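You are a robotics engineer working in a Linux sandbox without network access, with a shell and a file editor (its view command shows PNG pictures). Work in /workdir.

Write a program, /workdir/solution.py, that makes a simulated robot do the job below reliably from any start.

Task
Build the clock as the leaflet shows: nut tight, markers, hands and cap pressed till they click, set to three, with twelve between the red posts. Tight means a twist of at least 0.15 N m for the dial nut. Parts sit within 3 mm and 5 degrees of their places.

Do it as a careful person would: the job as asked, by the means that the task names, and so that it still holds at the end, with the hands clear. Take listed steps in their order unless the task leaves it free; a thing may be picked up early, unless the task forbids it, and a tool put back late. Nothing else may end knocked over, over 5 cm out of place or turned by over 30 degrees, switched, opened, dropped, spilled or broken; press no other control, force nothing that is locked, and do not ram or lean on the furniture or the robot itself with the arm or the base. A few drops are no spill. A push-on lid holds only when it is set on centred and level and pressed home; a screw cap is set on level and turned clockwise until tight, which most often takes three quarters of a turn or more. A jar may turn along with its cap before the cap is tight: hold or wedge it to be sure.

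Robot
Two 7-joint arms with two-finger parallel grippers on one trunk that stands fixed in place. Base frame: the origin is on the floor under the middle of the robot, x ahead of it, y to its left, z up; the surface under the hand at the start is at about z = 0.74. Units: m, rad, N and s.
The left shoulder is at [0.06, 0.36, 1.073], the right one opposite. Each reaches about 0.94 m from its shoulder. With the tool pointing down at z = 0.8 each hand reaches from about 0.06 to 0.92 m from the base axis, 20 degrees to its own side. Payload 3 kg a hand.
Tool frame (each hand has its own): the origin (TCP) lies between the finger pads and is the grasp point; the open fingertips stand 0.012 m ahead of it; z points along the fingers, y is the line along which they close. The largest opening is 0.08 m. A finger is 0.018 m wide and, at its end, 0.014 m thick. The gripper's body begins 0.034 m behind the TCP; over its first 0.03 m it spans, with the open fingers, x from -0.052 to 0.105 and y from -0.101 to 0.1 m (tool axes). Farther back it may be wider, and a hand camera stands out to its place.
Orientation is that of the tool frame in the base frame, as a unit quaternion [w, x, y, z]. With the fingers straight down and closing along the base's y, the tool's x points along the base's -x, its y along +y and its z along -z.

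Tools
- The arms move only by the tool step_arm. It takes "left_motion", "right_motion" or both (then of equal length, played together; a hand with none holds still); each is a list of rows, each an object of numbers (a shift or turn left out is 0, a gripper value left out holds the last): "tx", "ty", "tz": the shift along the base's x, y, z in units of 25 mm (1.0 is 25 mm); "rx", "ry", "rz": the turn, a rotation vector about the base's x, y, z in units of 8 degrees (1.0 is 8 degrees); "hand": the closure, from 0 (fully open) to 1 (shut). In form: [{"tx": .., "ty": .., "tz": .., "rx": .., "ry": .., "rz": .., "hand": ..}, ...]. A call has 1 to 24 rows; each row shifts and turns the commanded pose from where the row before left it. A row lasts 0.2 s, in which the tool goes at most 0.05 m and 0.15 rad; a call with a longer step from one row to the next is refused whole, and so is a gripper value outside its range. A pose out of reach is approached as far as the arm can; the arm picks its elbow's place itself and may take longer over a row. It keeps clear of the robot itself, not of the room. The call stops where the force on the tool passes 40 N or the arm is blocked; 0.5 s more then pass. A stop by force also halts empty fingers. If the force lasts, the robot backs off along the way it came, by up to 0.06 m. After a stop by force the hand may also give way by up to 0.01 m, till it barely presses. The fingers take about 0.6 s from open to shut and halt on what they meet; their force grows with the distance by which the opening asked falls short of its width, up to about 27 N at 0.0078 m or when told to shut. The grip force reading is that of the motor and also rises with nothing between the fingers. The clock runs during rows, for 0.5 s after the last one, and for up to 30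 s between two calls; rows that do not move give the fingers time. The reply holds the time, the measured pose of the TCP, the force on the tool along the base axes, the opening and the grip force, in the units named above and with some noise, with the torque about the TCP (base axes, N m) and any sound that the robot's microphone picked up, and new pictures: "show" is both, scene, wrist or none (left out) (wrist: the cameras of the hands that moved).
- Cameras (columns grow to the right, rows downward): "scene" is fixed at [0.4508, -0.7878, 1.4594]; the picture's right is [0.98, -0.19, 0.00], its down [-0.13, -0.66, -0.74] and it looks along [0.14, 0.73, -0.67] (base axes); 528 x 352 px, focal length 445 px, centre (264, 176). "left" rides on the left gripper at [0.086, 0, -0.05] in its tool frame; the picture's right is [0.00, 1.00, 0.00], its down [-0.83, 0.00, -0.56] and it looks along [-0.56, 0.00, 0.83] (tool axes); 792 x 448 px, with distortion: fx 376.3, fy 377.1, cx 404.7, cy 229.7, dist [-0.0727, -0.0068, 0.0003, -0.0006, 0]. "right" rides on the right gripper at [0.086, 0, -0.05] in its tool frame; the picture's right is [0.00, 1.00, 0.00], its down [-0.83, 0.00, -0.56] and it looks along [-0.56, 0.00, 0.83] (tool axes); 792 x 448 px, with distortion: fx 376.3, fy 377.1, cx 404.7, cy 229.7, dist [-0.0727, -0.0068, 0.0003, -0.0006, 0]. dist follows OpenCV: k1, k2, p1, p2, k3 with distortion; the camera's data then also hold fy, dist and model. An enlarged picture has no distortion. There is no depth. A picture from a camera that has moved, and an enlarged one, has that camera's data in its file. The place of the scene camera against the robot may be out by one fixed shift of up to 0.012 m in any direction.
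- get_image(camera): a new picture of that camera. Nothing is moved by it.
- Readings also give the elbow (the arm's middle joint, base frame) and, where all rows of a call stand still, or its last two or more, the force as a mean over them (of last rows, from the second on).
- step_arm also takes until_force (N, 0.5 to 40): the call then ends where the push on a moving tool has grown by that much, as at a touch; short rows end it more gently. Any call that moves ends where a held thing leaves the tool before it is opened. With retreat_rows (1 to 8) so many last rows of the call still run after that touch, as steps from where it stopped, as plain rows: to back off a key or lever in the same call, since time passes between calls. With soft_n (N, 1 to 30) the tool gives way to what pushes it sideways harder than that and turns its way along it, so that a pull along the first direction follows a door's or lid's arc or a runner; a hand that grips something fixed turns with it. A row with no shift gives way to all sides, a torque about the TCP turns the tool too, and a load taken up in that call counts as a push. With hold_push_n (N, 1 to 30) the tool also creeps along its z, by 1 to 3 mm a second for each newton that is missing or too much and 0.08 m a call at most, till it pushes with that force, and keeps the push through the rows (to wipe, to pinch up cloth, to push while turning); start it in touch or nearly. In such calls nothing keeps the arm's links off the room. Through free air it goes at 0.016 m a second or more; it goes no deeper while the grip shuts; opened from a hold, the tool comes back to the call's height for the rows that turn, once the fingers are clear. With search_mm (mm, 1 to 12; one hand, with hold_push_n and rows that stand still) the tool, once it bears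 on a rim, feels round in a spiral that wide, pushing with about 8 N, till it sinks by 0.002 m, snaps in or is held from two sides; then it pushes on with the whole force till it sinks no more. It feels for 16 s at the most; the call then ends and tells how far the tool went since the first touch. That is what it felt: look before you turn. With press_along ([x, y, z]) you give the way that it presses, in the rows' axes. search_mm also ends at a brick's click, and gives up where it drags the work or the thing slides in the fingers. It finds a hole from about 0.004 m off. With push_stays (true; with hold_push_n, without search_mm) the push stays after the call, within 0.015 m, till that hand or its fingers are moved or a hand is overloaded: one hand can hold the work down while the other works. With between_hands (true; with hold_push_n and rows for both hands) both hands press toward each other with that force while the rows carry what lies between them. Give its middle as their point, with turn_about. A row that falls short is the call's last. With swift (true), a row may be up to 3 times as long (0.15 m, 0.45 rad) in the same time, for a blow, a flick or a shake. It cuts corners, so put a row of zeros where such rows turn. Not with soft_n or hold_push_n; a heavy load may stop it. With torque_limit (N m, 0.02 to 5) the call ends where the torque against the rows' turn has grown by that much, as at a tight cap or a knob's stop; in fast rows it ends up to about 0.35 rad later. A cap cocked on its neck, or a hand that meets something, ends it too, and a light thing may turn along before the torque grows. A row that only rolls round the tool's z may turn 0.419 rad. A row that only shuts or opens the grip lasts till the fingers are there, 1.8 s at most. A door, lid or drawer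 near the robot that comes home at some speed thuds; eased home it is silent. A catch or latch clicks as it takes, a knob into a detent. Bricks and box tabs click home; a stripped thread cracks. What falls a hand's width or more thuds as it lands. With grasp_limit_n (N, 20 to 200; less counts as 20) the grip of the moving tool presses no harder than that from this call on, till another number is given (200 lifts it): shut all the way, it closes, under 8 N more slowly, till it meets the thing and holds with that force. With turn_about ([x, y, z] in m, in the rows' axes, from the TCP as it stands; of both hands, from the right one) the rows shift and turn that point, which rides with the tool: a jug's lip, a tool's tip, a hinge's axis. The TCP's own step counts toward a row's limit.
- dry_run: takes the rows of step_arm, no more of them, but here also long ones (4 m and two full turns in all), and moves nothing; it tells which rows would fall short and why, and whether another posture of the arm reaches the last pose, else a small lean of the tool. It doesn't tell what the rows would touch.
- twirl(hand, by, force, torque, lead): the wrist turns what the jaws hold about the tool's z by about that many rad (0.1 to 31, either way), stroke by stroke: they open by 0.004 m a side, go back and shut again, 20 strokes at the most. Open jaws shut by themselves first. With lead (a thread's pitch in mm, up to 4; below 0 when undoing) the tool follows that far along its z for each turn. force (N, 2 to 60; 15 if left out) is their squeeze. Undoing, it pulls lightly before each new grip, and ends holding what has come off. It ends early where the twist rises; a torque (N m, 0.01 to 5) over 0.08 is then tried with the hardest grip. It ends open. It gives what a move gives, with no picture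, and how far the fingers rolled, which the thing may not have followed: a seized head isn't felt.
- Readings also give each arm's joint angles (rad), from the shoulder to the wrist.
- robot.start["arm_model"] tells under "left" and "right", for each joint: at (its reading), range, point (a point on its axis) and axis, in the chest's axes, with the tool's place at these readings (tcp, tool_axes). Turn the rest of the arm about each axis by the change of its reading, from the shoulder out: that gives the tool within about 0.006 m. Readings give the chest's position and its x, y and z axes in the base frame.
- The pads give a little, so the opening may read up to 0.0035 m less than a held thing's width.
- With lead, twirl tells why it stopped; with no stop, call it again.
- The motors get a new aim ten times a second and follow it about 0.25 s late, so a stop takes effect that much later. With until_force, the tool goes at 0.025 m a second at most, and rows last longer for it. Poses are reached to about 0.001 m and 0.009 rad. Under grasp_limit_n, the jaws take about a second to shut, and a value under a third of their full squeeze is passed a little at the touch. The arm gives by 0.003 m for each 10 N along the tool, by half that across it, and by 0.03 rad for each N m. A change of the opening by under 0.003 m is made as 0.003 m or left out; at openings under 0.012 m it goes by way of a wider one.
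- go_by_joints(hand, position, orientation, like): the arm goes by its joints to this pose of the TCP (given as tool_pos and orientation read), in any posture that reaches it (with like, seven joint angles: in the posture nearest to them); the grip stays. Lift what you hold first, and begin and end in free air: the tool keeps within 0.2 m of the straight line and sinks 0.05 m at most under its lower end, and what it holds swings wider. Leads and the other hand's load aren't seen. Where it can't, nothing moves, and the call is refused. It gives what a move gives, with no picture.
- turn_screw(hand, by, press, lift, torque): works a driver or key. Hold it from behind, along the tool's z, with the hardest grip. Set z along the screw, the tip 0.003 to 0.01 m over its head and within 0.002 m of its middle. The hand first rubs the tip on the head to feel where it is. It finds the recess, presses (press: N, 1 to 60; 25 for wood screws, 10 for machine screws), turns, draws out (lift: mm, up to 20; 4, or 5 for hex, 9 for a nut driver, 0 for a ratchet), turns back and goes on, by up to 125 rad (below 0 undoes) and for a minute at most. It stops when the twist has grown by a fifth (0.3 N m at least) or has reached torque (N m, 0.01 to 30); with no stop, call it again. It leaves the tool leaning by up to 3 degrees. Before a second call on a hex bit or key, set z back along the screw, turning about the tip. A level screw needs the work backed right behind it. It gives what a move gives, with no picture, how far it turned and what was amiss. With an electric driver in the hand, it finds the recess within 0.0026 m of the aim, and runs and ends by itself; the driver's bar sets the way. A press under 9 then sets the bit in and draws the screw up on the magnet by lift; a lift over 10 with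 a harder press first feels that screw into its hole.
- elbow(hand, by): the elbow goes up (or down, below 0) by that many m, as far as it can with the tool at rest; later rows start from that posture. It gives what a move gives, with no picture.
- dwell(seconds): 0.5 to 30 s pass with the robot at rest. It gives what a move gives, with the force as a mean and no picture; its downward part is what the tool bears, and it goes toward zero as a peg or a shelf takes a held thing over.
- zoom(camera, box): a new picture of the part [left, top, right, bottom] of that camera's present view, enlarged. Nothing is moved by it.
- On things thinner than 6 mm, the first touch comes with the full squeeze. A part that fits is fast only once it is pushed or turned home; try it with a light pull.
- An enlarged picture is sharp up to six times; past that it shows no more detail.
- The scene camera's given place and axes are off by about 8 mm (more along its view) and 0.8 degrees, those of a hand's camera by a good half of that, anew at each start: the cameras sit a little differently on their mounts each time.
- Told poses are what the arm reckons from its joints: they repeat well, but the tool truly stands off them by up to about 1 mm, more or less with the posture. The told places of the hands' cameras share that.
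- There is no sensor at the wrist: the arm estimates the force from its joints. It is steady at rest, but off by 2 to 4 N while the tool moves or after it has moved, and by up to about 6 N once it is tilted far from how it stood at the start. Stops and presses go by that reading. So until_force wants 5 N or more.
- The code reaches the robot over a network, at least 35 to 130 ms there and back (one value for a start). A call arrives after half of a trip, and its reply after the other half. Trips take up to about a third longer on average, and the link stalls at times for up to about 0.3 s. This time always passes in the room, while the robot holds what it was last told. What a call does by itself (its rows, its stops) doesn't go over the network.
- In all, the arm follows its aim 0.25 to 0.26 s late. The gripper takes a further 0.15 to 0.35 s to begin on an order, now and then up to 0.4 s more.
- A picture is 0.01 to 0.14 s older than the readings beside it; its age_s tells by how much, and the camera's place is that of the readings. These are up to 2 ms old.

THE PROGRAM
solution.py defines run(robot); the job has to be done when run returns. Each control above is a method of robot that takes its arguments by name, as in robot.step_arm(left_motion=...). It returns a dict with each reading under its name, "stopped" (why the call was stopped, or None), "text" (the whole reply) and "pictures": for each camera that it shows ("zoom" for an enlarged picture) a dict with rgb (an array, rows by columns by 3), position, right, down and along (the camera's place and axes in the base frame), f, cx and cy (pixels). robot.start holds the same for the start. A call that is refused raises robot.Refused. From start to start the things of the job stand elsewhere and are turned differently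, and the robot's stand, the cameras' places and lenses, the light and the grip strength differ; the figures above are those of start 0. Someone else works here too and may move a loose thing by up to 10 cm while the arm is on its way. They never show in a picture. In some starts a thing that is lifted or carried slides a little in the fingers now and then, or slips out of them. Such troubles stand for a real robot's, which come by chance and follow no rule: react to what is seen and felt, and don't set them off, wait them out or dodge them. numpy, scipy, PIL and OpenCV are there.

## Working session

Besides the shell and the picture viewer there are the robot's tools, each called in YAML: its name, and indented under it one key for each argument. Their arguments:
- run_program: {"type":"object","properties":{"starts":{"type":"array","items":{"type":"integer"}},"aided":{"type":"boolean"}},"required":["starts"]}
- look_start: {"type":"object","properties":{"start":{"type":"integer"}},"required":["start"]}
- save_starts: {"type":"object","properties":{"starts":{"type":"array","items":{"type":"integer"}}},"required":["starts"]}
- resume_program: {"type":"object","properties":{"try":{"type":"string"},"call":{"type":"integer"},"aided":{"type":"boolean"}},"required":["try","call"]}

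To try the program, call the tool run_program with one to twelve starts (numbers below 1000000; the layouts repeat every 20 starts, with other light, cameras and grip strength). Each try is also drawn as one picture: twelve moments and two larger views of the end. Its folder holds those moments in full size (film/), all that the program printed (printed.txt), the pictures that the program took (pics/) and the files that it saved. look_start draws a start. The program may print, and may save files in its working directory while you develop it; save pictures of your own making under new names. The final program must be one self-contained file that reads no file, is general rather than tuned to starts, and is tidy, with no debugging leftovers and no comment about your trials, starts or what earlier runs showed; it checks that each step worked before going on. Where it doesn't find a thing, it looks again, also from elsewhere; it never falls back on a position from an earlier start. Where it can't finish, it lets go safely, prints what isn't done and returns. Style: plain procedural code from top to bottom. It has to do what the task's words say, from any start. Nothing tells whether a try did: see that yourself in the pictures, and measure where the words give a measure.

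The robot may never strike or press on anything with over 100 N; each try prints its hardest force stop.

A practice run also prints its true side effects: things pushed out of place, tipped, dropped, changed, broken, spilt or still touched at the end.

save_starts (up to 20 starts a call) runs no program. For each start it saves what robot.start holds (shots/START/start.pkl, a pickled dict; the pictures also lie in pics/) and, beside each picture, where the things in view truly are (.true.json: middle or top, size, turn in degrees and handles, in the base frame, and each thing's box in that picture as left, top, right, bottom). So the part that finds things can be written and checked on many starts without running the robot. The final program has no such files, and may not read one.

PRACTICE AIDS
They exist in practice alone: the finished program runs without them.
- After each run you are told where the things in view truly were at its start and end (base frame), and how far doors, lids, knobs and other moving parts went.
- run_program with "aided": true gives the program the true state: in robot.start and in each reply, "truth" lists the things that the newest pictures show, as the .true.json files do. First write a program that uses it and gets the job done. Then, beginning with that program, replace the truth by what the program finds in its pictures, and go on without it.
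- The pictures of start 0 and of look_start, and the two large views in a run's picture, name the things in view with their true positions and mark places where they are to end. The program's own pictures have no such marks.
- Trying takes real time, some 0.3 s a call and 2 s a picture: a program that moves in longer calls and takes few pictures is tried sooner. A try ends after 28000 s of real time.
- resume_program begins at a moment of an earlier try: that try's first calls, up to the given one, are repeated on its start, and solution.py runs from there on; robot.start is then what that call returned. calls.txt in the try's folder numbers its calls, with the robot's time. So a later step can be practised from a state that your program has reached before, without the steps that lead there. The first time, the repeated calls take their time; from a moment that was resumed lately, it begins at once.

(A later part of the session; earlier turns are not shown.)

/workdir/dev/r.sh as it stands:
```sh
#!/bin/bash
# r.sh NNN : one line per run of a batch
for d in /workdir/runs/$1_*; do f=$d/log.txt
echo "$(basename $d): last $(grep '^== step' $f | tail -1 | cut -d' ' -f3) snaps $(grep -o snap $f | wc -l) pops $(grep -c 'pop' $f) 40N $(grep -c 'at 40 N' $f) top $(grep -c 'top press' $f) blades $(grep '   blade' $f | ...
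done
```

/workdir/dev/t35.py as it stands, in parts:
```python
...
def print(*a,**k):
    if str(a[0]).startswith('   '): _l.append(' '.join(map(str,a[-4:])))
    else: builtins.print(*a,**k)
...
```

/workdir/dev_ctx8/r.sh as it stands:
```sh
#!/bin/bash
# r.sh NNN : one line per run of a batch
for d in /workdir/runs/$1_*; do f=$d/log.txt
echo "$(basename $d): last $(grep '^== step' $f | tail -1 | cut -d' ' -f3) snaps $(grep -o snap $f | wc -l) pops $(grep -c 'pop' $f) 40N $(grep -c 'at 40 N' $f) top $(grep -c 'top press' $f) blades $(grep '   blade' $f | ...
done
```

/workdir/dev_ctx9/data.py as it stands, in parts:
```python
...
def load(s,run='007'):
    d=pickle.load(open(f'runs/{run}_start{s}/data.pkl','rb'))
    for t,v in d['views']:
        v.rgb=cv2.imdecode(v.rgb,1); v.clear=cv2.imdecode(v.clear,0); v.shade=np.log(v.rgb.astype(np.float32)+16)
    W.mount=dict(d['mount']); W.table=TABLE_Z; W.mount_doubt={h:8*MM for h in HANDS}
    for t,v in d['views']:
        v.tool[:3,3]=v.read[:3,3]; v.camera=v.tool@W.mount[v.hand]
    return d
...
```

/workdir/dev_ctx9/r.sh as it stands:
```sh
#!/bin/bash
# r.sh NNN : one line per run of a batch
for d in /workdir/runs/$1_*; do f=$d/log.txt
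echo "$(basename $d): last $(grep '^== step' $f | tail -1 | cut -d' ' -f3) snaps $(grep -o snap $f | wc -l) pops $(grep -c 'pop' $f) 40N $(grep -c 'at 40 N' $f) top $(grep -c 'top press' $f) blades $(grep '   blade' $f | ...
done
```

run_program:
  starts: [140,145,154,148,143,157,149,146]

```text
start 140: the program ran to its end; ended at 1260 s after 842 calls; force stops 0; side effects: none; picture: runs/056_start140/film.png
truly, at the start (base frame, m): clock cradle middle [0.66, -0.115, 0.772], turned -81.0 degrees; clock movement middle [0.485, -0.291, 0.779], turned 26.0 degrees; rubber washer middle [0.664, 0.209, 0.758], turned -87.0 degrees; poured panel middle [0.685, -0.371, 0.792], turned -92.0 degrees; brass washer middle [0.667, 0.155, 0.757], turned -87.0 degrees; dial nut middle [0.67, 0.1, 0.753], turned -87.0 degrees; large marker middle [0.51, 0.201, 0.761], turned -87.0 degrees; small marker middle [0.554, 0.203, 0.761], turned -87.0 degrees; small marker middle [0.556, 0.157, 0.761], turned -87.0 degrees; large marker middle [0.512, 0.155, 0.761], turned -87.0 degrees; small marker middle [0.558, 0.111, 0.761], turned -87.0 degrees; small marker middle [0.561, 0.065, 0.761], turned -87.0 degrees; large marker middle [0.514, 0.109, 0.761], turned -87.0 degrees; small marker middle [0.597, 0.205, 0.761], turned -87.0 degrees; small marker middle [0.6, 0.159, 0.761], turned -87.0 degrees; large marker middle [0.517, 0.063, 0.761], turned -87.0 degrees
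truly, at the end (base frame, m): clock cradle middle [0.659, -0.115, 0.772], turned -81.0 degrees; clock movement middle [0.668, -0.114, 0.804], turned -81.0 degrees; rubber washer middle [0.659, -0.115, 0.792], turned -88.0 degrees; poured panel middle [0.659, -0.115, 0.797], turned -80.0 degrees; brass washer middle [0.659, -0.115, 0.801], turned -87.0 degrees; dial nut middle [0.658, -0.116, 0.807], turned -105.0 degrees; large marker middle [0.647, -0.043, 0.802], turned -87.0 degrees; small marker middle [0.715, -0.069, 0.802], turned -87.0 degrees; small marker middle [0.612, -0.059, 0.802], turned -85.0 degrees; large marker middle [0.731, -0.103, 0.802], turned -87.0 degrees; small marker middle [0.684, -0.047, 0.802], turned -86.0 degrees; small marker middle [0.705, -0.171, 0.802], turned -57.0 degrees; large marker middle [0.587, -0.127, 0.802], turned -87.0 degrees; small marker middle [0.633, -0.184, 0.802], turned -85.0 degrees; small marker middle [0.603, -0.162, 0.802], turned -87.0 degrees; large marker middle [0.671, -0.187, 0.802], turned -84.0 degrees
last look at the clock: the left hand fell short of its goal

start 145: the program ran to its end; ended at 1239 s after 818 calls; force stops 0; side effects: none; picture: runs/056_start145/film.png
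truly, at the start (base frame, m): clock cradle middle [0.682, -0.064, 0.772], turned 100.0 degrees; clock movement middle [0.457, -0.304, 0.777], turned 18.0 degrees; rubber washer middle [0.651, 0.261, 0.758], turned -88.0 degrees; poured panel middle [0.682, -0.353, 0.792], turned -87.0 degrees; brass washer middle [0.652, 0.207, 0.757], turned -88.0 degrees; dial nut middle [0.654, 0.152, 0.753], turned -88.0 degrees; large marker middle [0.496, 0.257, 0.761], turned -88.0 degrees; small marker middle [0.54, 0.258, 0.761], turned -88.0 degrees; small marker middle [0.541, 0.212, 0.761], turned -88.0 degrees; large marker middle [0.497, 0.211, 0.761], turned -88.0 degrees; small marker middle [0.542, 0.166, 0.761], turned -88.0 degrees; small marker middle [0.543, 0.12, 0.761], turned -88.0 degrees; large marker middle [0.498, 0.165, 0.761], turned -88.0 degrees; small marker middle [0.584, 0.259, 0.761], turned -88.0 degrees; small marker middle [0.585, 0.213, 0.761], turned -88.0 degrees; large marker middle [0.499, 0.119, 0.761], turned -88.0 degrees
truly, at the end (base frame, m): clock cradle middle [0.681, -0.064, 0.772], turned 100.0 degrees; clock movement middle [0.672, -0.065, 0.804], turned 99.0 degrees; rubber washer middle [0.682, -0.063, 0.792], turned -89.0 degrees; poured panel middle [0.681, -0.063, 0.797], turned -80.0 degrees; brass washer middle [0.681, -0.063, 0.801], turned -88.0 degrees; dial nut middle [0.681, -0.064, 0.807], turned -114.0 degrees; large marker middle [0.753, -0.05, 0.802], turned -89.0 degrees; small marker middle [0.634, -0.007, 0.802], turned -89.0 degrees; small marker middle [0.612, -0.038, 0.802], turned -89.0 degrees; large marker middle [0.694, -0.135, 0.802], turned -89.0 degrees; small marker middle [0.625, -0.11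, 0.802], turned -89.0 degrees; small marker middle [0.728, -0.119, 0.802], turned -88.0 degrees; large marker middle [0.609, -0.076, 0.802], turned -89.0 degrees; small marker middle [0.656, -0.132, 0.802], turned -89.0 degrees; small marker middle [0.737, -0.016, 0.802], turned -88.0 degrees; large marker middle [0.668, 0.009, 0.802], turned -89.0 degrees
small marker 1: the right hand fell short of its goal

start 154: the program ran to its end; ended at 1124 s after 798 calls; force stops 1, the hardest at 40 N; side effects: none; picture: runs/056_start154/film.png
truly, at the start (base frame, m): clock cradle middle [0.593, -0.047, 0.772], turned -89.0 degrees; clock movement middle [0.373, -0.304, 0.78], turned -90.0 degrees; rubber washer middle [0.56, 0.264, 0.758], turned -90.0 degrees; poured panel middle [0.584, -0.327, 0.792], turned -89.0 degrees; brass washer middle [0.56, 0.21, 0.757], turned -90.0 degrees; dial nut middle [0.546, 0.164, 0.753], turned 83.0 degrees; large marker middle [0.405, 0.264, 0.761], turned -90.0 degrees; small marker middle [0.449, 0.264, 0.761], turned -90.0 degrees; small marker middle [0.449, 0.218, 0.761], turned -90.0 degrees; large marker middle [0.405, 0.218, 0.761], turned -90.0 degrees; small marker middle [0.449, 0.172, 0.761], turned -90.0 degrees; small marker middle [0.449, 0.126, 0.761], turned -90.0 degrees; large marker middle [0.405, 0.172, 0.761], turned -90.0 degrees; small marker middle [0.493, 0.264, 0.761], turned -90.0 degrees; small marker middle [0.493, 0.218, 0.761], turned -90.0 degrees; large marker middle [0.405, 0.126, 0.761], turned -90.0 degrees
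truly, at the end (base frame, m): clock cradle middle [0.593, -0.048, 0.772], turned -89.0 degrees; rubber washer middle [0.593, -0.048, 0.792], turned -91.0 degrees; poured panel middle [0.593, -0.048, 0.797], turned -89.0 degrees; brass washer middle [0.593, -0.048, 0.801], turned -90.0 degrees; dial nut middle [0.593, -0.049, 0.807], turned 53.0 degrees; large marker middle [0.666, -0.047, 0.802], turned -91.0 degrees; small marker middle [0.558, -0.112, 0.802], turned -92.0 degrees; small marker middle [0.53, -0.012, 0.802], turned -90.0 degrees; large marker middle [0.595, -0.121, 0.802], turned -90.0 degrees; small marker middle [0.629, 0.016, 0.802], turned -90.0 degrees; small marker middle [0.531, -0.085, 0.802], turned -90.0 degrees; large marker middle [0.592, 0.025, 0.802], turned -90.0 degrees; small marker middle [0.631, -0.111, 0.802], turned -90.0 degrees; small marker middle [0.657, -0.083, 0.802], turned -91.0 degrees; large marker middle [0.52, -0.049, 0.802], turned -90.0 degrees; small marker middle [0.656, -0.01, 0.802], turned -90.0 degrees

start 148: the program ran to its end; ended at 1234 s after 813 calls; force stops 0; side effects: none; picture: runs/056_start148/film.png
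truly, at the start (base frame, m): clock cradle middle [0.593, -0.129, 0.772], turned -72.0 degrees; clock movement middle [0.516, -0.388, 0.779], turned 1.0 degrees; rubber washer middle [0.66, 0.214, 0.758], turned -90.0 degrees; poured panel middle [0.695, -0.4, 0.792], turned -83.0 degrees; brass washer middle [0.66, 0.16, 0.757], turned -90.0 degrees; dial nut middle [0.648, 0.094, 0.753], turned 11.0 degrees; large marker middle [0.505, 0.214, 0.761], turned -90.0 degrees; small marker middle [0.549, 0.214, 0.761], turned -90.0 degrees; small marker middle [0.549, 0.168, 0.761], turned -90.0 degrees; large marker middle [0.505, 0.168, 0.761], turned -90.0 degrees; small marker middle [0.549, 0.122, 0.761], turned -90.0 degrees; small marker middle [0.549, 0.076, 0.761], turned -90.0 degrees; large marker middle [0.505, 0.122, 0.761], turned -90.0 degrees; small marker middle [0.593, 0.214, 0.761], turned -90.0 degrees; small marker middle [0.593, 0.168, 0.761], turned -90.0 degrees; large marker middle [0.505, 0.076, 0.761], turned -90.0 degrees
truly, at the end (base frame, m): clock cradle middle [0.588, -0.129, 0.772], turned -72.0 degrees; rubber washer middle [0.589, -0.13, 0.792], turned -95.0 degrees; poured panel middle [0.588, -0.129, 0.797], turned -72.0 degrees; brass washer middle [0.588, -0.13, 0.801], turned 96.0 degrees; dial nut middle [0.588, -0.13, 0.807], turned 22.0 degrees; large marker middle [0.658, -0.106, 0.802], turned -90.0 degrees; small marker middle [0.54, -0.184, 0.802], turned -95.0 degrees; small marker middle [0.534, -0.081, 0.802], turned -90.0 degrees; large marker middle [0.611, -0.199, 0.802], turned -90.0 degrees; small marker middle [0.517, -0.115, 0.802], turned -81.0 degrees; small marker middle [0.637, -0.075, 0.802], turned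 -74.0 degrees; large marker middle [0.519, -0.152, 0.802], turned -89.0 degrees; small marker middle [0.573, -0.201, 0.802], turned -89.0 degrees; small marker middle [0.643, -0.178, 0.802], turned -89.0 degrees; large marker middle [0.565, -0.06, 0.802], turned -89.0 degrees; small marker middle [0.66, -0.144, 0.802], turned -89.0 degrees

start 143: the program ran to its end; ended at 1830 s after 1247 calls; force stops 1, the hardest at 40 N; side effects: ck mark2 on the floor; picture: runs/056_start143/film.png
truly, at the start (base frame, m): clock cradle middle [0.636, -0.062, 0.772], turned 4.0 degrees; clock movement middle [0.566, -0.305, 0.779], turned 93.0 degrees; rubber washer middle [0.713, 0.261, 0.758], turned -89.0 degrees; poured panel middle [0.739, -0.35, 0.792], turned -95.0 degrees; brass washer middle [0.714, 0.207, 0.757], turned -89.0 degrees; dial nut middle [0.714, 0.152, 0.753], turned -89.0 degrees; large marker middle [0.558, 0.259, 0.761], turned -89.0 degrees; small marker middle [0.602, 0.259, 0.761], turned -89.0 degrees; small marker middle [0.603, 0.213, 0.761], turned -89.0 degrees; large marker middle [0.559, 0.213, 0.761], turned -89.0 degrees; small marker middle [0.603, 0.167, 0.761], turned -89.0 degrees; small marker middle [0.604, 0.121, 0.761], turned -89.0 degrees; large marker middle [0.559, 0.167, 0.761], turned -89.0 degrees; small marker middle [0.646, 0.26, 0.761], turned -89.0 degrees; small marker middle [0.647, 0.214, 0.761], turned -89.0 degrees; large marker middle [0.56, 0.121, 0.761], turned -89.0 degrees
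truly, at the end (base frame, m): clock cradle middle [0.636, -0.062, 0.772], turned 4.0 degrees; clock movement middle [0.636, -0.053, 0.804], turned 4.0 degrees; rubber washer middle [0.637, -0.063, 0.792], turned -93.0 degrees; poured panel middle [0.636, -0.063, 0.797], turned -86.0 degrees; brass washer middle [0.636, -0.063, 0.801], turned -91.0 degrees; dial nut middle [0.636, -0.063, 0.807], turned -113.0 degrees; large marker middle [0.641, -0.136, 0.802], turned -89.0 degrees; small marker middle [0.576, -0.104, 0.802], turned -83.0 degrees; small marker middle [0.471, -1.161, 0.006], turned 115.0 degrees; large marker middle [0.709, -0.058, 0.802], turned -89.0 degrees; small marker middle [0.595, -0.003, 0.802], turned -89.0 degrees; small marker middle [0.604, -0.129, 0.802], turned -29.0 degrees; large marker middle [0.631, 0.01, 0.802], turned -89.0 degrees; small marker middle [0.702, -0.095, 0.802], turned -89.0 degrees; small marker middle [0.677, -0.123, 0.802], turned -89.0 degrees; large marker middle [0.563, -0.068, 0.802], turned -44.0 degrees
small marker 8: the small marker slipped out of the fingers
small marker 8: the small marker slipped out of the fingers
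small marker 8: the small marker was not found
small marker 8: the small marker was not found
small marker 8: the small marker was not found
small marker 8: the small marker was not found
GAVE UP small marker 8

start 157: the program ran to its end; ended at 1155 s after 790 calls; force stops 0; side effects: none; picture: runs/056_start157/film.png
truly, at the start (base frame, m): clock cradle middle [0.627, 0.01, 0.772], turned -89.0 degrees; clock movement middle [0.462, -0.237, 0.779], turned -77.0 degrees; rubber washer middle [0.61, 0.314, 0.758], turned -90.0 degrees; poured panel middle [0.632, -0.258, 0.792], turned -77.0 degrees; brass washer middle [0.61, 0.26, 0.757], turned -90.0 degrees; dial nut middle [0.61, 0.205, 0.753], turned -90.0 degrees; large marker middle [0.455, 0.314, 0.761], turned -90.0 degrees; small marker middle [0.499, 0.314, 0.761], turned -90.0 degrees; small marker middle [0.499, 0.268, 0.761], turned -90.0 degrees; large marker middle [0.455, 0.268, 0.761], turned -90.0 degrees; small marker middle [0.499, 0.222, 0.761], turned -90.0 degrees; small marker middle [0.499, 0.176, 0.761], turned -90.0 degrees; large marker middle [0.455, 0.222, 0.761], turned -90.0 degrees; small marker middle [0.543, 0.314, 0.761], turned -90.0 degrees; small marker middle [0.543, 0.268, 0.761], turned -90.0 degrees; large marker middle [0.455, 0.176, 0.761], turned -90.0 degrees
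truly, at the end (base frame, m): clock cradle middle [0.624, 0.008, 0.772], turned -89.0 degrees; clock movement middle [0.634, 0.008, 0.804], turned -91.0 degrees; rubber washer middle [0.624, 0.008, 0.792], turned -94.0 degrees; poured panel middle [0.623, 0.008, 0.797], turned -89.0 degrees; brass washer middle [0.623, 0.007, 0.801], turned -174.0 degrees; dial nut middle [0.624, 0.008, 0.807], turned -165.0 degrees; large marker middle [0.624, -0.065, 0.802], turned -90.0 degrees; small marker middle [0.56, -0.029, 0.802], turned -90.0 degrees; small marker middle [0.559, 0.044, 0.802], turned -90.0 degrees; large marker middle [0.696, 0.009, 0.802], turned -91.0 degrees; small marker middle [0.586, 0.071, 0.802], turned -90.0 degrees; small marker middle [0.659, 0.072, 0.802], turned -75.0 degrees; large marker middle [0.55, 0.007, 0.802], turned -90.0 degrees; small marker middle [0.687, -0.028, 0.802], turned -90.0 degrees; small marker middle [0.587, -0.056, 0.802], turned -90.0 degrees; large marker middle [0.622, 0.081, 0.802], turned -90.0 degrees

start 149: the program ran to its end; ended at 2171 s after 1446 calls; force stops 1, the hardest at 40 N; side effects: none; picture: runs/056_start149/film.png
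truly, at the start (base frame, m): clock cradle middle [0.652, -0.119, 0.772], turned 98.0 degrees; clock movement middle [0.535, -0.345, 0.779], turned -95.0 degrees; rubber washer middle [0.671, 0.208, 0.758], turned -93.0 degrees; poured panel middle [0.688, -0.42, 0.792], turned -95.0 degrees; brass washer middle [0.668, 0.154, 0.757], turned -93.0 degrees; dial nut middle [0.666, 0.099, 0.753], turned -93.0 degrees; large marker middle [0.516, 0.215, 0.761], turned -93.0 degrees; small marker middle [0.56, 0.213, 0.761], turned -93.0 degrees; small marker middle [0.558, 0.167, 0.761], turned -93.0 degrees; large marker middle [0.514, 0.169, 0.761], turned -93.0 degrees; small marker middle [0.555, 0.121, 0.761], turned -93.0 degrees; small marker middle [0.553, 0.075, 0.761], turned -93.0 degrees; large marker middle [0.512, 0.123, 0.761], turned -93.0 degrees; small marker middle [0.604, 0.211, 0.761], turned -93.0 degrees; small marker middle [0.602, 0.165, 0.761], turned -93.0 degrees; large marker middle [0.509, 0.077, 0.761], turned -93.0 degrees
truly, at the end (base frame, m): clock cradle middle [0.652, -0.118, 0.772], turned 98.0 degrees; clock movement middle [0.642, -0.12, 0.804], turned 97.0 degrees; rubber washer middle [0.652, -0.119, 0.792], turned -93.0 degrees; poured panel middle [0.652, -0.119, 0.797], turned -82.0 degrees; brass washer middle [0.652, -0.119, 0.801], turned -93.0 degrees; dial nut middle [0.652, -0.119, 0.807], turned -117.0 degrees; large marker middle [0.642, -0.046, 0.802], turned -93.0 degrees; small marker middle [0.584, -0.091, 0.802], turned -93.0 degrees; small marker middle [0.561, -0.078, 0.806], turned 35.0 degrees; large marker middle [0.579, -0.129, 0.802], turned -93.0 degrees; small marker middle [0.709, -0.074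, 0.802], turned -92.0 degrees; small marker middle [0.594, -0.163, 0.802], turned -142.0 degrees; large marker middle [0.724, -0.109, 0.802], turned -94.0 degrees; small marker middle [0.719, -0.146, 0.802], turned -93.0 degrees; small marker middle [0.624, -0.186, 0.802], turned -93.0 degrees; large marker middle [0.662, -0.191, 0.802], turned -93.0 degrees
small marker 5: the small marker slipped out of the fingers
small marker 8: the small marker was not found
small marker 8: the small marker was not found
small marker 8: the small marker was not found
small marker 8: the small marker could not be gripped
small marker 8: the small marker was not found
small marker 8: the small marker was not found
GAVE UP small marker 8

start 146: the program ran to its end; ended at 1176 s after 815 calls; force stops 1, the hardest at 40 N; side effects: none; picture: runs/056_start146/film.png
truly, at the start (base frame, m): clock cradle middle [0.517, -0.105, 0.772], turned 169.0 degrees; clock movement middle [0.373, -0.294, 0.779], turned -98.0 degrees; rubber washer middle [0.51, 0.214, 0.758], turned -90.0 degrees; poured panel middle [0.523, -0.375, 0.792], turned -98.0 degrees; brass washer middle [0.51, 0.16, 0.757], turned -90.0 degrees; dial nut middle [0.51, 0.105, 0.753], turned -90.0 degrees; large marker middle [0.355, 0.214, 0.761], turned -90.0 degrees; small marker middle [0.399, 0.214, 0.761], turned -90.0 degrees; small marker middle [0.399, 0.168, 0.761], turned -90.0 degrees; large marker middle [0.355, 0.168, 0.761], turned -90.0 degrees; small marker middle [0.399, 0.122, 0.761], turned -90.0 degrees; small marker middle [0.399, 0.076, 0.761], turned -90.0 degrees; large marker middle [0.355, 0.122, 0.761], turned -90.0 degrees; small marker middle [0.443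, 0.214, 0.761], turned -90.0 degrees; small marker middle [0.443, 0.168, 0.761], turned -90.0 degrees; large marker middle [0.355, 0.076, 0.761], turned -90.0 degrees
truly, at the end (base frame, m): clock cradle middle [0.517, -0.105, 0.772], turned 169.0 degrees; rubber washer middle [0.517, -0.106, 0.792], turned -93.0 degrees; poured panel middle [0.516, -0.105, 0.797], turned -101.0 degrees; brass washer middle [0.516, -0.105, 0.801], turned -91.0 degrees; dial nut middle [0.517, -0.105, 0.807], turned -139.0 degrees; large marker middle [0.444, -0.092, 0.802], turned -90.0 degrees; small marker middle [0.461, -0.058, 0.802], turned -91.0 degrees; small marker middle [0.468, -0.161, 0.802], turned -91.0 degrees; large marker middle [0.503, -0.177, 0.802], turned -90.0 degrees; small marker middle [0.492, -0.036, 0.802], turned -91.0 degrees; small marker middle [0.585, -0.081, 0.802], turned -90.0 degrees; large marker middle [0.588, -0.119, 0.802], turned -91.0 degrees; small marker middle [0.54, -0.174, 0.802], turned -90.0 degrees; small marker middle [0.571, -0.153, 0.802], turned -90.0 degrees; large marker middle [0.53, -0.034, 0.802], turned -90.0 degrees; small marker middle [0.447, -0.129, 0.802], turned -90.0 degrees
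Warning: the left forearm leant on something, up to 35 N
large marker 4: a move was stopped: stopped in row 2 (left hand): the arm was blocked (forearm on something ou
Warning: the left forearm leant on something, up to 16 N
Warning: the left forearm leant on something, up to 19 N
```

```bash
cd /workdir; dev/r.sh 056; grep -n -B12 -A6 "slipped" runs/056_start143/log.txt | cut -c1-210
```

```text
056_start140: last 23 snaps 15 pops 0 40N 0 top 4 blades -0.9 12.1 -0.1 -1.7 0.2  minfinal 0.75 twist -2.2/True 
056_start143: last 19 snaps 12 pops 1 40N 1 top 2 blades  minfinal  twist -7.2/True 
056_start145: last 23 snaps 15 pops 0 40N 0 top 2 blades -0.8 0.8 -1.1 0.7  minfinal 0.82 twist -2.0/True 
056_start146: last 23 snaps 15 pops 0 40N 1 top 2 blades -0.5 -0.2 0.1 -1.1  minfinal 0.86 twist -1.4/True 
056_start148: last 23 snaps 16 pops 1 40N 0 top 5 blades -0.4 -0.2 -0.8 -0.8  minfinal 0.77 twist -9.7/True 
056_start149: last 19 snaps 11 pops 0 40N 1 top 2 blades  minfinal  twist -2.8/True 
056_start154: last 23 snaps 15 pops 0 40N 1 top 3 blades 0.0 -1.2 -1.5 -1.3  minfinal 0.71 twist -1.5/True 
056_start157: last 23 snaps 15 pops 0 40N 0 top 2 blades 0.5 0.1 -0.4 0.1  minfinal 0.8 twist -1.3/True 
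568-  #640 t937 step_arm 2  l [595.8  -1.9 879.2] F[ 0.  1. -4.] w20.7 
569-  #641 t939 step_arm 6  l [602.  213.5 880.4] F[ 2. -0. -2.] w20.7 
570-   part small marker [603.45 210.92 765.76] 0.95 True
571-  #644 t941 step_arm 3  l [603.9 210.3 800.2] F[ 0.  1. -1.] w20.7 
572-   part small marker [603.64 211.24 766.58] 0.96 True
573-  #647 t943 step_arm 1  l [603.4 210.8 785.4] F[ 0.  2. -1.] w20.7 
574-  #648 t945 step_arm 7 {'until_force': 6.0} l [603.4 211.  772. ] F[ 0.  3. -1.] w20.7 
575-  #649 t946 step_arm 1{'hand': 1.0}  l [603.3 210.9 771.9] F[ 0.  3. -2.] w10.4 
576-   grip [0.52 0.03 4.49] 0 False
577-  #650 t947 step_arm 3  l [603.6 211.  781.6] F[ 1.  1. -3.] w10.4 
578-  #651 t948 step_arm 3  l [602.9 211.  879.1] F[ 1.  1. -4.] w10.4 
579-  #652 t950 step_arm 7  l [579.8  26.  879.6] F[ 0.  1. -1.] w0.0 heard: thud  stopped in row 6 (left hand): the held thing left the tool; the commanded pose is now the measured one
580:Trouble with the small marker 8: the small marker slipped out of the fingers
581-  #655 t954 step_arm 4  l [621.9 -63.2 950.7] F[ 1.  0. -1.] w0.0 
582-   cradle [636.5  -62.3  740.09] 94.6 0.91
583-  #658 t958 step_arm 3  l [570.3 -30.7 879.4] F[ 1.  1. -1.] w0.0 
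584-  #659 t958 step_arm 1  l [571.  -31.1 861.9] F[ 1. -0. -0.] w0.0 
585-   dial [-0.2  -0.13 -0.08] 0.96
586-   sits [-0.02  0.77  4.37] 0.08 0.08
--
617-  #729 t1033 step_arm 2  l [577.8  59.5 879.1] F[ 0. -1. -4.] w21.8 
618-  #730 t1035 go_by_joints 0 [ 0.5   0.41  0.03  2.03 -0.02  0.7  -0.85] l [577.9  59.3 879.7] F[ 1. -0. -1.] w21.8 
619-  #731 t1036 step_arm 1  l [577.9  59.3 879.7] F[ 1. -0. -1.] w21.8 
620-  #732 t1042 step_arm 24 {'until_force': 6.0} l [578.1  59.2 786. ] F[ 3.  0. -1.] w21.8 
621-  #733 t1042 step_arm 2 {'until_force': 6.0} l [577.8  59.2 778.2] F[ 2. -1. -2.] w21.8 
622-  #734 t1046 step_arm 13 {'until_force': 6.0} l [578.7  59.4 755.3] F[ 1.  0. -2.] w21.8  stopped in row 13 (left hand): the force on the tool changed by as much as was asked; the commanded pose now lies on
623-  #735 t1047 step_arm 1  l [578.6  59.4 756.2] F[ 1. -0. -3.] w21.8 
624-  #736 t1048 step_arm 1{'hand': 1.0}  l [578.6  59.4 756.2] F[ 1.  0. -3.] w12.2 
625-   grip [-1.26  1.18  9.69] -80 True
626-  #737 t1049 step_arm 3  l [578.6  59.4 765.6] F[ 1.  0. -3.] w12.2 
627-  #738 t1050 step_arm 3  l [578.   59.5 878.9] F[ 1.  1. -3.] w12.2 
628-  #739 t1052 step_arm 3  l [546.  -17.5 880.5] F[ 2.  3. -1.] w0.0 heard: thud  stopped in row 3 (left hand): the held thing left the tool; the commanded pose is now the measured one
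629:Trouble with the small marker 8: the small marker slipped out of the fingers
630-  #742 t1056 step_arm 3  l [622.1 -63.  951.7] F[-0.  1. -3.] w0.0 
631-  #743 t1058 go_by_joints 0 [0.57 0.76 0.05 1.22 0.12 1.39 0.58] l [622.6 -62.5 951.8] F[ 2.  2. -2.] w0.0 
632-   cradle [636.3  -62.16 740.04] 94.6 0.92
633-  #746 t1062 step_arm 3  l [571.2 -30.4 879.6] F[-0. -1. -0.] w0.0 
634-  #747 t1062 step_arm 1  l [570.7 -31.3 862. ] F[ 1. -1.  0.] w0.0 
635-   dial [ 0.17 -0.17  0.12] 0.97
```

```bash
cd /workdir; grep -n -B14 -A8 "leant" runs/056_start146/log.txt | cut -c1-260 | head -90
```

```text
337-  #398 t665 step_arm 2  l [529.3 -34.9 827.8] F[ 1.  1. -1.] w14.4 
338-   held -0.49 [-0.27  0.08  3.65] 0.0 0.88
339-   hole 6 [-0.24 -0.29  0.06] 1.0
340-  #401 t667 step_arm 2  l [528.8 -34.5 820.4] F[ 0.  0. -0.] w14.4 
341-  #402 t669 step_arm 7 {'until_force': 6.0} l [529.  -34.2 813.9] F[1. 1. 1.] w14.4 stopped in row 7 (left hand): the force on the tool changed by as much as was asked; the commanded pose now lies on the row's line, as far along as the tool got
342-   down [0.51 0.09 0.57]
343-  #403 t672 step_arm 8 {'hold_push_n': 20, 'press_along': [0, 0, -1]} l [529.2 -34.5 812.6] F[-5.  5. 19.] w14.7 heard: snap
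344-   pushed True
345-  #404 t674 step_arm 1{'hand': 0.69125}  l [529.2 -34.  812.6] F[-0.  1.  0.] w24.6 
346-  #405 t674 step_arm 2  l [528.3 -34.8 833.1] F[0. 1. 0.] w24.6 
347-== step 10 large marker 4 call 406 real 531 elbow y 0.31
348-  #407 t677 step_arm 1{'hand': 0.675}  l [528.4 -34.6 832.8] F[-0.  1.  0.] w24.6 
349-  #408 t678 step_arm 2  l [528.4 -34.8 879.6] F[ 1. -2.  0.] w24.6 
350-  #409 t680 step_arm 8  l [354.9 214.7 880.4] F[1. 0. 2.] w24.6 
351:  #410 t681 step_arm 2  l [354.4 213.5 939.6] F[ 1. -0.  0.] w24.6 EY0.44 [ 0.81 -0.49 -0.41  2.91 -0.29  0.7   0.66] the left forearm leant on something, up to 35 N stops so far: 1 stopped in row 2 (left hand): the arm was blocked (forearm on something ou
352:Warning: the left forearm leant on something, up to 35 N
353-Trouble with the large marker 4: a move was stopped: stopped in row 2 (left hand): the arm was blocked (forearm on something outside); the commanded pose is now the measured one
354:Warning: the left forearm leant on something, up to 16 N
355:  #412 t684 step_arm 9  l [ 501.5 -107.5  955.5] F[ 1. -0. -0.] w24.6 the left forearm leant on something, up to 19 N stops so far: 1
356:Warning: the left forearm leant on something, up to 19 N
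357-   cradle [ 515.77 -105.85  740.63] -100.9 1.0
358-  #415 t687 step_arm 3  l [444.4 -91.1 880.9] F[ 1. -0.  0.] w24.6 stops so far: 1
359-  #416 t688 step_arm 2  l [443.6 -91.6 960.8] F[1. 1. 0.] w24.6 stops so far: 1
360-  #417 t689 go_by_joints 0 [ 0.84  0.26  0.02  2.02 -0.01  0.86  0.87] l [444.8 -92.2 960.7] F[ 1. -1.  0.] w24.6 stops so far: 1
361-  #418 t690 step_arm 2  l [444.2 -92.2 880.3] F[0. 1. 2.] w24.6 stops so far: 1
362-  #419 t691 step_arm 1  l [444.3 -92.6 862.7] F[2. 0. 1.] w24.6 stops so far: 1
363-   dial [-0.19  0.04  0.26] 0.98
364-   sits [ 0.04 -1.25  5.15] 0.12 0.19
```

```bash
cd /workdir; cat dev/hook.py 2>/dev/null | head -90 || ls dev; for d in runs/05[156]_*; do echo -n "$(basename $d): "; grep '^== step' $d/log.txt | awk '{print $NF}' | sort -n | tail -3 | tr '\n' ' '; grep -c EY $d/log.txt; done
```

```text
# ================= DEV HOOK =================
import pickle as _pk, os as _os, time as _time, traceback as _tb, builtins as _bi, re as _re
_log = open('log.txt', 'w')
np.set_printoptions(suppress=True, precision=2, linewidth=200)
def print(*a):
    _bi.print(*a, file=_log, flush=True)
    if str(a[0]).startswith(('Trouble', 'Warning')): _bi.print(str(a[0]).replace('Trouble with the ', '')[:110])
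class _Rob:
    def __init__(s, r): s.r = r; s.n = 0; s.ey = 0; s.h = 'left'; s.start = r.start; s.Refused = r.Refused
    def __getattr__(s, name):
        f = getattr(s.r, name)
        def g(**k):
            s.n += 1
            rep = f(**k)
            if 'truth' in rep: s.truth = rep['truth']
            if name != 'zoom':
                h = k.get('hand') or ('left' if 'left_motion' in k else 'right' if 'right_motion' in k else getattr(s, 'h', 'left')); s.h = h
                opts = {a: b for a, b in k.items() if not a.endswith('_motion')}
                s.ey = max(s.ey, rep['left_elbow'][1]); opts = {a: b for a, b in opts.items() if a not in ('hand', 'position', 'orientation', 'like', 'grasp_limit_n')}
                if name == 'go_by_joints': opts = np.array(rep[h + '_joint angles'])
                rows = k.get(h + '_motion', [])
                extra = _re.sub(r'stops so far: \d+, the hardest at \d+ N', '', ' '.join(l for l in rep['text'].split('\n') if not _re.match(r'(left_|right_|time|chest|\w+ joints allow)', l)))
                hs = HANDS if 'left_motion' in k and 'right_motion' in k or name == 'dwell' and getattr(W, 'two', 0) else [h]
                if name != 'dwell' or VERBOSE: print(f"  #{s.n} t{rep['time']:.0f} {name} {len(rows)}{rows[0] if len(rows)==1 and 'hand' in rows[0] else ''} {opts if len(opts) else ''}", *[f"{h[0]} {np.array(rep[h+'_tool_pos'])*1000} F{np.round(rep[h+'_contact_force'],0)} w{rep[h+'_grip_width']*1000:.1f}" + (f" EY{rep['left_elbow'][1]:.2f} {np.array(rep['left_joint angles'])}" if h == 'left' and rep['left_elbow'][1] > 0.395 else '') for h in hs], extra[:400])
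            return rep
        return g
_fit, _cv, _wv, _pics = fit, close_view, wide_view, []
def _flush():
    while _pics:
        n, v = _pics.pop(0)
        im = np.clip(np.exp(v.shade) - 16, 0, 255).astype('u1')[..., ::-1].copy()
        im[v.clear == 0] = im[v.clear == 0] * 0.75 + 20
        for k, (o, p, seen) in enumerate(list(v.marks.values())[-14:]):
            if getattr(o, 'func', None) is held_outline: o = partial(round_outline, *o.args)
            for q in traced(v, o, p)[1]:
                if np.abs(q).max() < 5000: cv2.circle(im, (int(q[0] * 16), int(q[1] * 16)), 20, (255, 255, 0) if seen > .6 else (0, 0, 255), -1, cv2.LINE_AA, 4)
            if k < 4: cv2.putText(im, f'{seen:.2f}', (5, 60 + 25 * k), 0, .8, (0, 255, 255), 2)
        cv2.putText(im, f'#{n}', (5, 28), 0, 1, (0, 255, 0), 2)
        cv2.imwrite(f'v{n:04d}.jpg', im)
        if KEEP:
            u = SimpleNamespace(**vars(v)); u.rgb = cv2.imencode('.png', np.clip(np.exp(v.shade) - 15.5, 0, 255).astype('u1'))[1]; u.clear = cv2.imencode('.png', v.clear)[1]
            u.fields = {}; u.marks = {k: m[1:] for k, m in v.marks.items()}; del u.shade; _pk.dump(u, open(f'v{n:04d}.pkl', 'wb'))
def fit(views, outline, pose, doubt, reach=MM, in_view=0.5):
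    p, seen = _fit(views, outline, pose, doubt, reach, in_view)
    for v in views:
        if hasattr(v, 'marks'): v.marks[(getattr(getattr(outline, 'func', outline), '__name__', '').replace('case', 'movement'), *np.round(p[:2, 3] * 40))] = (outline, p, seen)
    return p, seen
def _keep(v):
    if len(_pics) > 6: keep = _pics[-5:]; del _pics[-5:]; _flush(); _pics.extend(keep)
    v.marks = {}; _pics.append((W.robot.n, v)); return v
def close_view(*a, **k): return _keep(_cv(*a, **k))
def wide_view(*a, **k): return _keep(_wv(*a, **k))
def _save(i):
    d = {k: v for k, v in vars(W).items() if k != 'robot'}
    d['examined'] = None
    d['views'] = [SimpleNamespace(**{**vars(v), 'fields': {}, 'marks': {}, 'shade': v.shade.astype('f2')}) for v in W.views[-6:]]
    _pk.dump((W.robot.n, d), open(f'ck{i}.pkl', 'wb'))
def run(robot):
    rob = _Rob(robot); first = 0; t0 = _time.time()
    if RESUME:
        first = RESUME[1]; rob.n, d = _pk.load(open(f'/workdir/runs/{RESUME[0]}/ck{first}.pkl', 'rb')); vars(W).update(d); W.robot = rob; W.examined = None; W.failed_grips = []; W.pushed = getattr(W, 'pushed', 0.0)
        for v in W.views: v.shade = v.shade.astype('f4')
    else:
        begin(rob)
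    try:
        for i, (name, step) in list(enumerate(STEPS))[first:LAST]:
            if not W.settled: rest()
            _save(i); print(f'== step {i} {name} call {rob.n} real {_time.time()-t0:.0f} elbow y {rob.ey:.2f}'); rob.ey = 0
            if not persist(name, step): _bi.print('GAVE UP', name); break
        if LAST is None: stand_back()
        rest(); _save(i + 1); print(f'== step {i+1} end call {rob.n}')
    except Exception:
        print(_tb.format_exc()[-900:]); _bi.print('FAILED')
    _flush()
051_start101: 0.39 0.39 263 3
051_start103: 0.36 0.38 225 1
051_start106: 0.40 0.41 421 7
051_start108: 0.36 0.40 251 4
051_start109: 0.36 0.40 226 4
051_start110: 0.38 0.39 382 2
051_start114: 0.38 0.39 223 0
051_start116: 0.38 0.39 220 3
051_start117: 0.37 0.38 242 2
051_start119: 0.38 0.38 272 2
055_start120: 0.36 0.36 375 3
055_start121: 0.40 0.40 815 4
055_start123: 0.35 0.35 0.36 0
055_start125: 0.36 0.36 317 8
055_start126: 0.40 0.42 833 6
055_start128: 0.39 0.41 1568 11
055_start129: 0.40 0.40 939 9
055_start132: 0.40 0.41 815 7
055_start134: 0.36 0.39 533 1
055_start136: 0.41 0.43 766 8
055_start137: 0.36 0.36 0.37 0
055_start139: 0.41 0.41 832 7
056_start140: 0.40 0.40 842 4
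056_start143: 0.39 0.40 1247 4
056_start145: 0.40 0.40 818 4
056_start146: 0.41 0.44 815 7
056_start148: 0.40 0.41 813 8
056_start149: 0.40 0.40 1446 16
056_start154: 0.39 0.40 798 3
056_start157: 0.39 0.39 790 2
```

```bash
cd /workdir; grep -h EY runs/05[156]_*{6,9}/log.txt runs/056_start154/log.txt runs/055_start132/log.txt | sed 's/F\[[^]]*\]//' | cut -c1-170 | awk '{print}' | grep -E "EY0.4[1-9]" | head -50; grep -c go_by_joints runs/056_start146/log.txt
```

```text
  #220 t273 step_arm 13  l [ 499.5  350.4 1199.9]  w80.0 EY0.41 [ 0.45 -0.41 -0.35  2.13 -0.14  1.4   0.14] 
  #221 t274 step_arm 1  l [ 499.8  350.1 1199.7]  w80.0 EY0.41 [ 0.45 -0.41 -0.35  2.13 -0.14  1.4   0.14] 
  #345 t428 step_arm 14  l [ 499.2  350.4 1199.4]  w35.2 EY0.41 [ 0.43 -0.41 -0.34  2.14 -0.13  1.39  1.71] 
  #346 t429 step_arm 1  l [ 499.5  350.2 1198.6]  w35.2 EY0.41 [ 0.43 -0.41 -0.34  2.14 -0.13  1.39  1.71] 
  #210 t284 step_arm 11  l [ 500.4  350.  1200.5]  w0.0 EY0.47 [ 0.87 -0.51 -0.68  2.12 -0.31  1.44 -2.61] 
  #211 t285 step_arm 1  l [ 500.6  349.7 1200.6]  w0.0 EY0.47 [ 0.87 -0.51 -0.68  2.12 -0.31  1.44 -2.61] 
  #677 t1232 step_arm 14  l [ 498.8  350.3 1198.9]  w20.5 EY0.42 [ 0.51 -0.42 -0.4   2.14 -0.16  1.4   0.17] 
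  #678 t1233 step_arm 1  l [ 499.4  349.6 1199.2]  w20.5 EY0.42 [ 0.51 -0.42 -0.4   2.14 -0.16  1.4   0.17] 
  #829 t1500 step_arm 13  l [ 500.4  349.  1200.1]  w79.8 EY0.42 [ 0.52 -0.42 -0.41  2.13 -0.17  1.4   0.17] 
  #830 t1501 step_arm 1  l [ 500.3  349.1 1199.8]  w79.8 EY0.42 [ 0.52 -0.42 -0.41  2.13 -0.17  1.4   0.18] 
  #206 t342 step_arm 11  l [ 499.5  349.8 1199.8]  w0.0 EY0.43 [ 0.61 -0.44 -0.48  2.13 -0.19  1.41  0.2 ] 
  #207 t343 step_arm 1  l [ 499.7  349.6 1200. ]  w0.0 EY0.43 [ 0.61 -0.44 -0.48  2.13 -0.2   1.41  0.2 ] 
  #637 t1117 step_arm 12  l [ 499.4  349.4 1200.8]  w20.5 EY0.41 [ 0.43 -0.41 -0.34  2.13 -0.13  1.4   0.14] 
  #638 t1118 step_arm 1  l [ 499.5  349.3 1200.5]  w20.5 EY0.41 [ 0.43 -0.41 -0.34  2.13 -0.13  1.4   0.14] 
  #762 t1326 step_arm 12  l [ 499.5  350.3 1200.3]  w80.2 EY0.41 [ 0.48 -0.41 -0.38  2.13 -0.15  1.4   0.15] 
  #763 t1327 step_arm 1  l [ 499.6  350.4 1200.4]  w80.2 EY0.41 [ 0.48 -0.41 -0.38  2.13 -0.15  1.4   0.16] 
  #146 t190 step_arm 14  l [ 501.2  350.  1200.4]  w35.2 EY0.41 [ 0.41 -0.4  -0.33  2.13 -0.13  1.39  1.7 ] 
  #147 t192 step_arm 1  l [ 500.5  350.7 1200.3]  w35.2 EY0.41 [ 0.41 -0.4  -0.33  2.13 -0.13  1.39  1.7 ] 
  #410 t681 step_arm 2  l [354.4 213.5 939.6]  w24.6 EY0.44 [ 0.81 -0.49 -0.41  2.91 -0.29  0.7   0.66] the left forearm leant on something, up to 35 N stops so far: 1 st
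  #673 t980 step_arm 14  l [ 500.2  350.8 1200. ]  w20.2 EY0.41 [ 0.49 -0.41 -0.39  2.13 -0.15  1.4   0.16] 
  #674 t981 step_arm 1  l [ 499.4  350.3 1200. ]  w20.2 EY0.41 [ 0.49 -0.41 -0.38  2.13 -0.15  1.4   0.16] 
  #811 t1171 step_arm 13  l [ 499.7  349.2 1199.5]  w79.7 EY0.42 [ 0.53 -0.42 -0.42  2.13 -0.16  1.4   0.17] 
  #812 t1172 step_arm 1  l [ 499.2  349.9 1199.5]  w79.7 EY0.42 [ 0.53 -0.42 -0.42  2.13 -0.16  1.4   0.17] 
  #200 t250 step_arm 14  l [ 500.   350.3 1200.1]  w35.5 EY0.41 [ 0.44 -0.41 -0.35  2.14 -0.14  1.39  1.75] 
  #201 t251 step_arm 1  l [ 500.3  350.  1199.9]  w35.5 EY0.41 [ 0.44 -0.41 -0.35  2.14 -0.14  1.39  1.75] 
  #935 t2137 step_arm 14  l [ 499.9  348.8 1200.8]  w79.8 EY0.41 [ 0.49 -0.41 -0.38  2.13 -0.16  1.4   0.16] 
  #936 t2139 step_arm 1  l [ 499.7  349.5 1200.8]  w79.8 EY0.41 [ 0.49 -0.42 -0.38  2.13 -0.16  1.4   0.16] 
  #165 t279 step_arm 14  l [ 499.5  350.4 1200.9]  w35.0 EY0.41 [ 0.45 -0.41 -0.36  2.13 -0.14  1.4   1.75] 
  #166 t280 step_arm 1  l [ 499.9  350.1 1200.6]  w35.0 EY0.41 [ 0.46 -0.41 -0.36  2.13 -0.14  1.4   1.76] 
  #684 t1228 step_arm 13  l [ 500.6  349.  1199.3]  w20.5 EY0.41 [ 0.5  -0.41 -0.39  2.13 -0.15  1.4   0.16] 
  #685 t1229 step_arm 1  l [ 500.7  349.  1199.3]  w20.5 EY0.41 [ 0.5  -0.41 -0.39  2.13 -0.15  1.4   0.16] 
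  #828 t1484 step_arm 13  l [ 500.5  349.3 1199.5]  w79.8 EY0.42 [ 0.56 -0.42 -0.44  2.13 -0.18  1.4   0.18] 
  #829 t1485 step_arm 1  l [ 500.5  349.2 1199.5]  w79.8 EY0.42 [ 0.56 -0.42 -0.44  2.13 -0.18  1.4   0.18] 
  #818 t1211 step_arm 10  l [ 500.   349.2 1200.5]  w20.8 EY0.41 [ 0.43 -0.41 -0.34  2.13 -0.13  1.4   0.14] 
  #819 t1212 step_arm 1  l [ 499.6  350.3 1200.5]  w20.8 EY0.41 [ 0.43 -0.41 -0.34  2.13 -0.13  1.4   0.14] 
  #1281 t1887 step_arm 10  l [ 499.6  350.3 1200.2]  w31.0 EY0.41 [ 0.43 -0.41 -0.34  2.14 -0.13  1.39  0.14] 
  #1282 t1888 step_arm 1  l [ 499.5  350.6 1200.3]  w31.0 EY0.41 [ 0.43 -0.41 -0.34  2.14 -0.13  1.39  0.14] 
  #794 t1120 step_arm 12  l [ 499.7  350.1 1199.4]  w80.0 EY0.41 [ 0.48 -0.42 -0.38  2.14 -0.15  1.39  0.15] 
  #795 t1120 step_arm 1  l [ 499.9  349.6 1199.3]  w80.0 EY0.41 [ 0.48 -0.41 -0.38  2.14 -0.15  1.39  0.16] 
  #56 t72 step_arm 10  l [ 499.3  349.8 1200.2]  w79.9 EY0.41 [ 0.42 -0.41 -0.33  2.13 -0.13  1.4   0.14] 
  #57 t72 step_arm 1  l [ 499.   350.3 1200.2]  w79.9 EY0.41 [ 0.42 -0.41 -0.33  2.14 -0.13  1.4   0.14] 
  #811 t1419 step_arm 14  l [ 500.8  350.4 1199.4]  w79.9 EY0.42 [ 0.51 -0.41 -0.4   2.13 -0.16  1.4   0.16] 
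  #812 t1420 step_arm 1  l [ 500.8  350.2 1199.9]  w79.9 EY0.42 [ 0.51 -0.41 -0.4   2.13 -0.16  1.4   0.16] 
41
```

```bash
cd /workdir; grep -H EY runs/05[156]_*/log.txt runs/047*/log.txt | sed 's/F\[[^]]*\]//; s/runs.//; s/.log.txt//' | grep -v -E " 1(199|200|201|198)\.[0-9 ]\]" | cut -c1-170 | head -50; cat > dev/t45.py <<'E'
exec(open('/workdir/dev/rec.py').read())
s=pickle.load(open(sorted(glob.glob('/workdir/shots/*/start.pkl'))[0],'rb')); m=s['arm_model']['left']; print(type(m), m if len(str(m))<2500 else str(m)[:2500])
E
python3 dev/t45.py
```

```text
055_start121:  #579 t1048 step_arm 2  l [437.  303.4 959.4]  w20.5 EY0.40 [ 0.46 -0.34 -0.33  2.74 -0.16  0.73  0.27] 
056_start146:  #410 t681 step_arm 2  l [354.4 213.5 939.6]  w24.6 EY0.44 [ 0.81 -0.49 -0.41  2.91 -0.29  0.7   0.66] the left forearm leant on something, up to 35 N stops
<class 'dict'> {'at': [0.09163, -0.44768, 0.10437, 2.62585, 0.05498, 0.96133, 0.15324], 'range': [[-2.86234, 2.86234], [-1.72788, 1.72788], [-2.86234, 2.86234], [0.10472, 3.03687], [-2.86234, 2.86234], [-0.57596, 3.12414], [-3.64774, 2.07694]], 'point': [[0.06, 0.36, 0.0], [0.06, 0.36, 0.0], [-0.0762, 0.3725, 0.2849], [-0.0033, 0.3572, 0.3204], [0.3538, 0.2971, 0.1684], [0.3538, 0.2971, 0.1684], [0.4408, 0.2835, 0.0614]], 'axis': [[0.0, 0.0, -1.0], [0.0914, 0.9958, 0.0], [0.4311, -0.0396, -0.9015], [0.1845, 0.9818, 0.0451], [-0.8106, 0.126, 0.5718], [0.1536, 0.9881, 0.0], [-0.0007, 0.0001, 1.0]], 'slides': [False, False, False, False, False, False, False], 'tcp': [0.4409, 0.2835, -0.0386], 'tool_axes': [[-1.0, 0.0011, -0.0007], [0.0011, 1.0, -0.0001], [0.0007, -0.0001, -1.0]]}
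```

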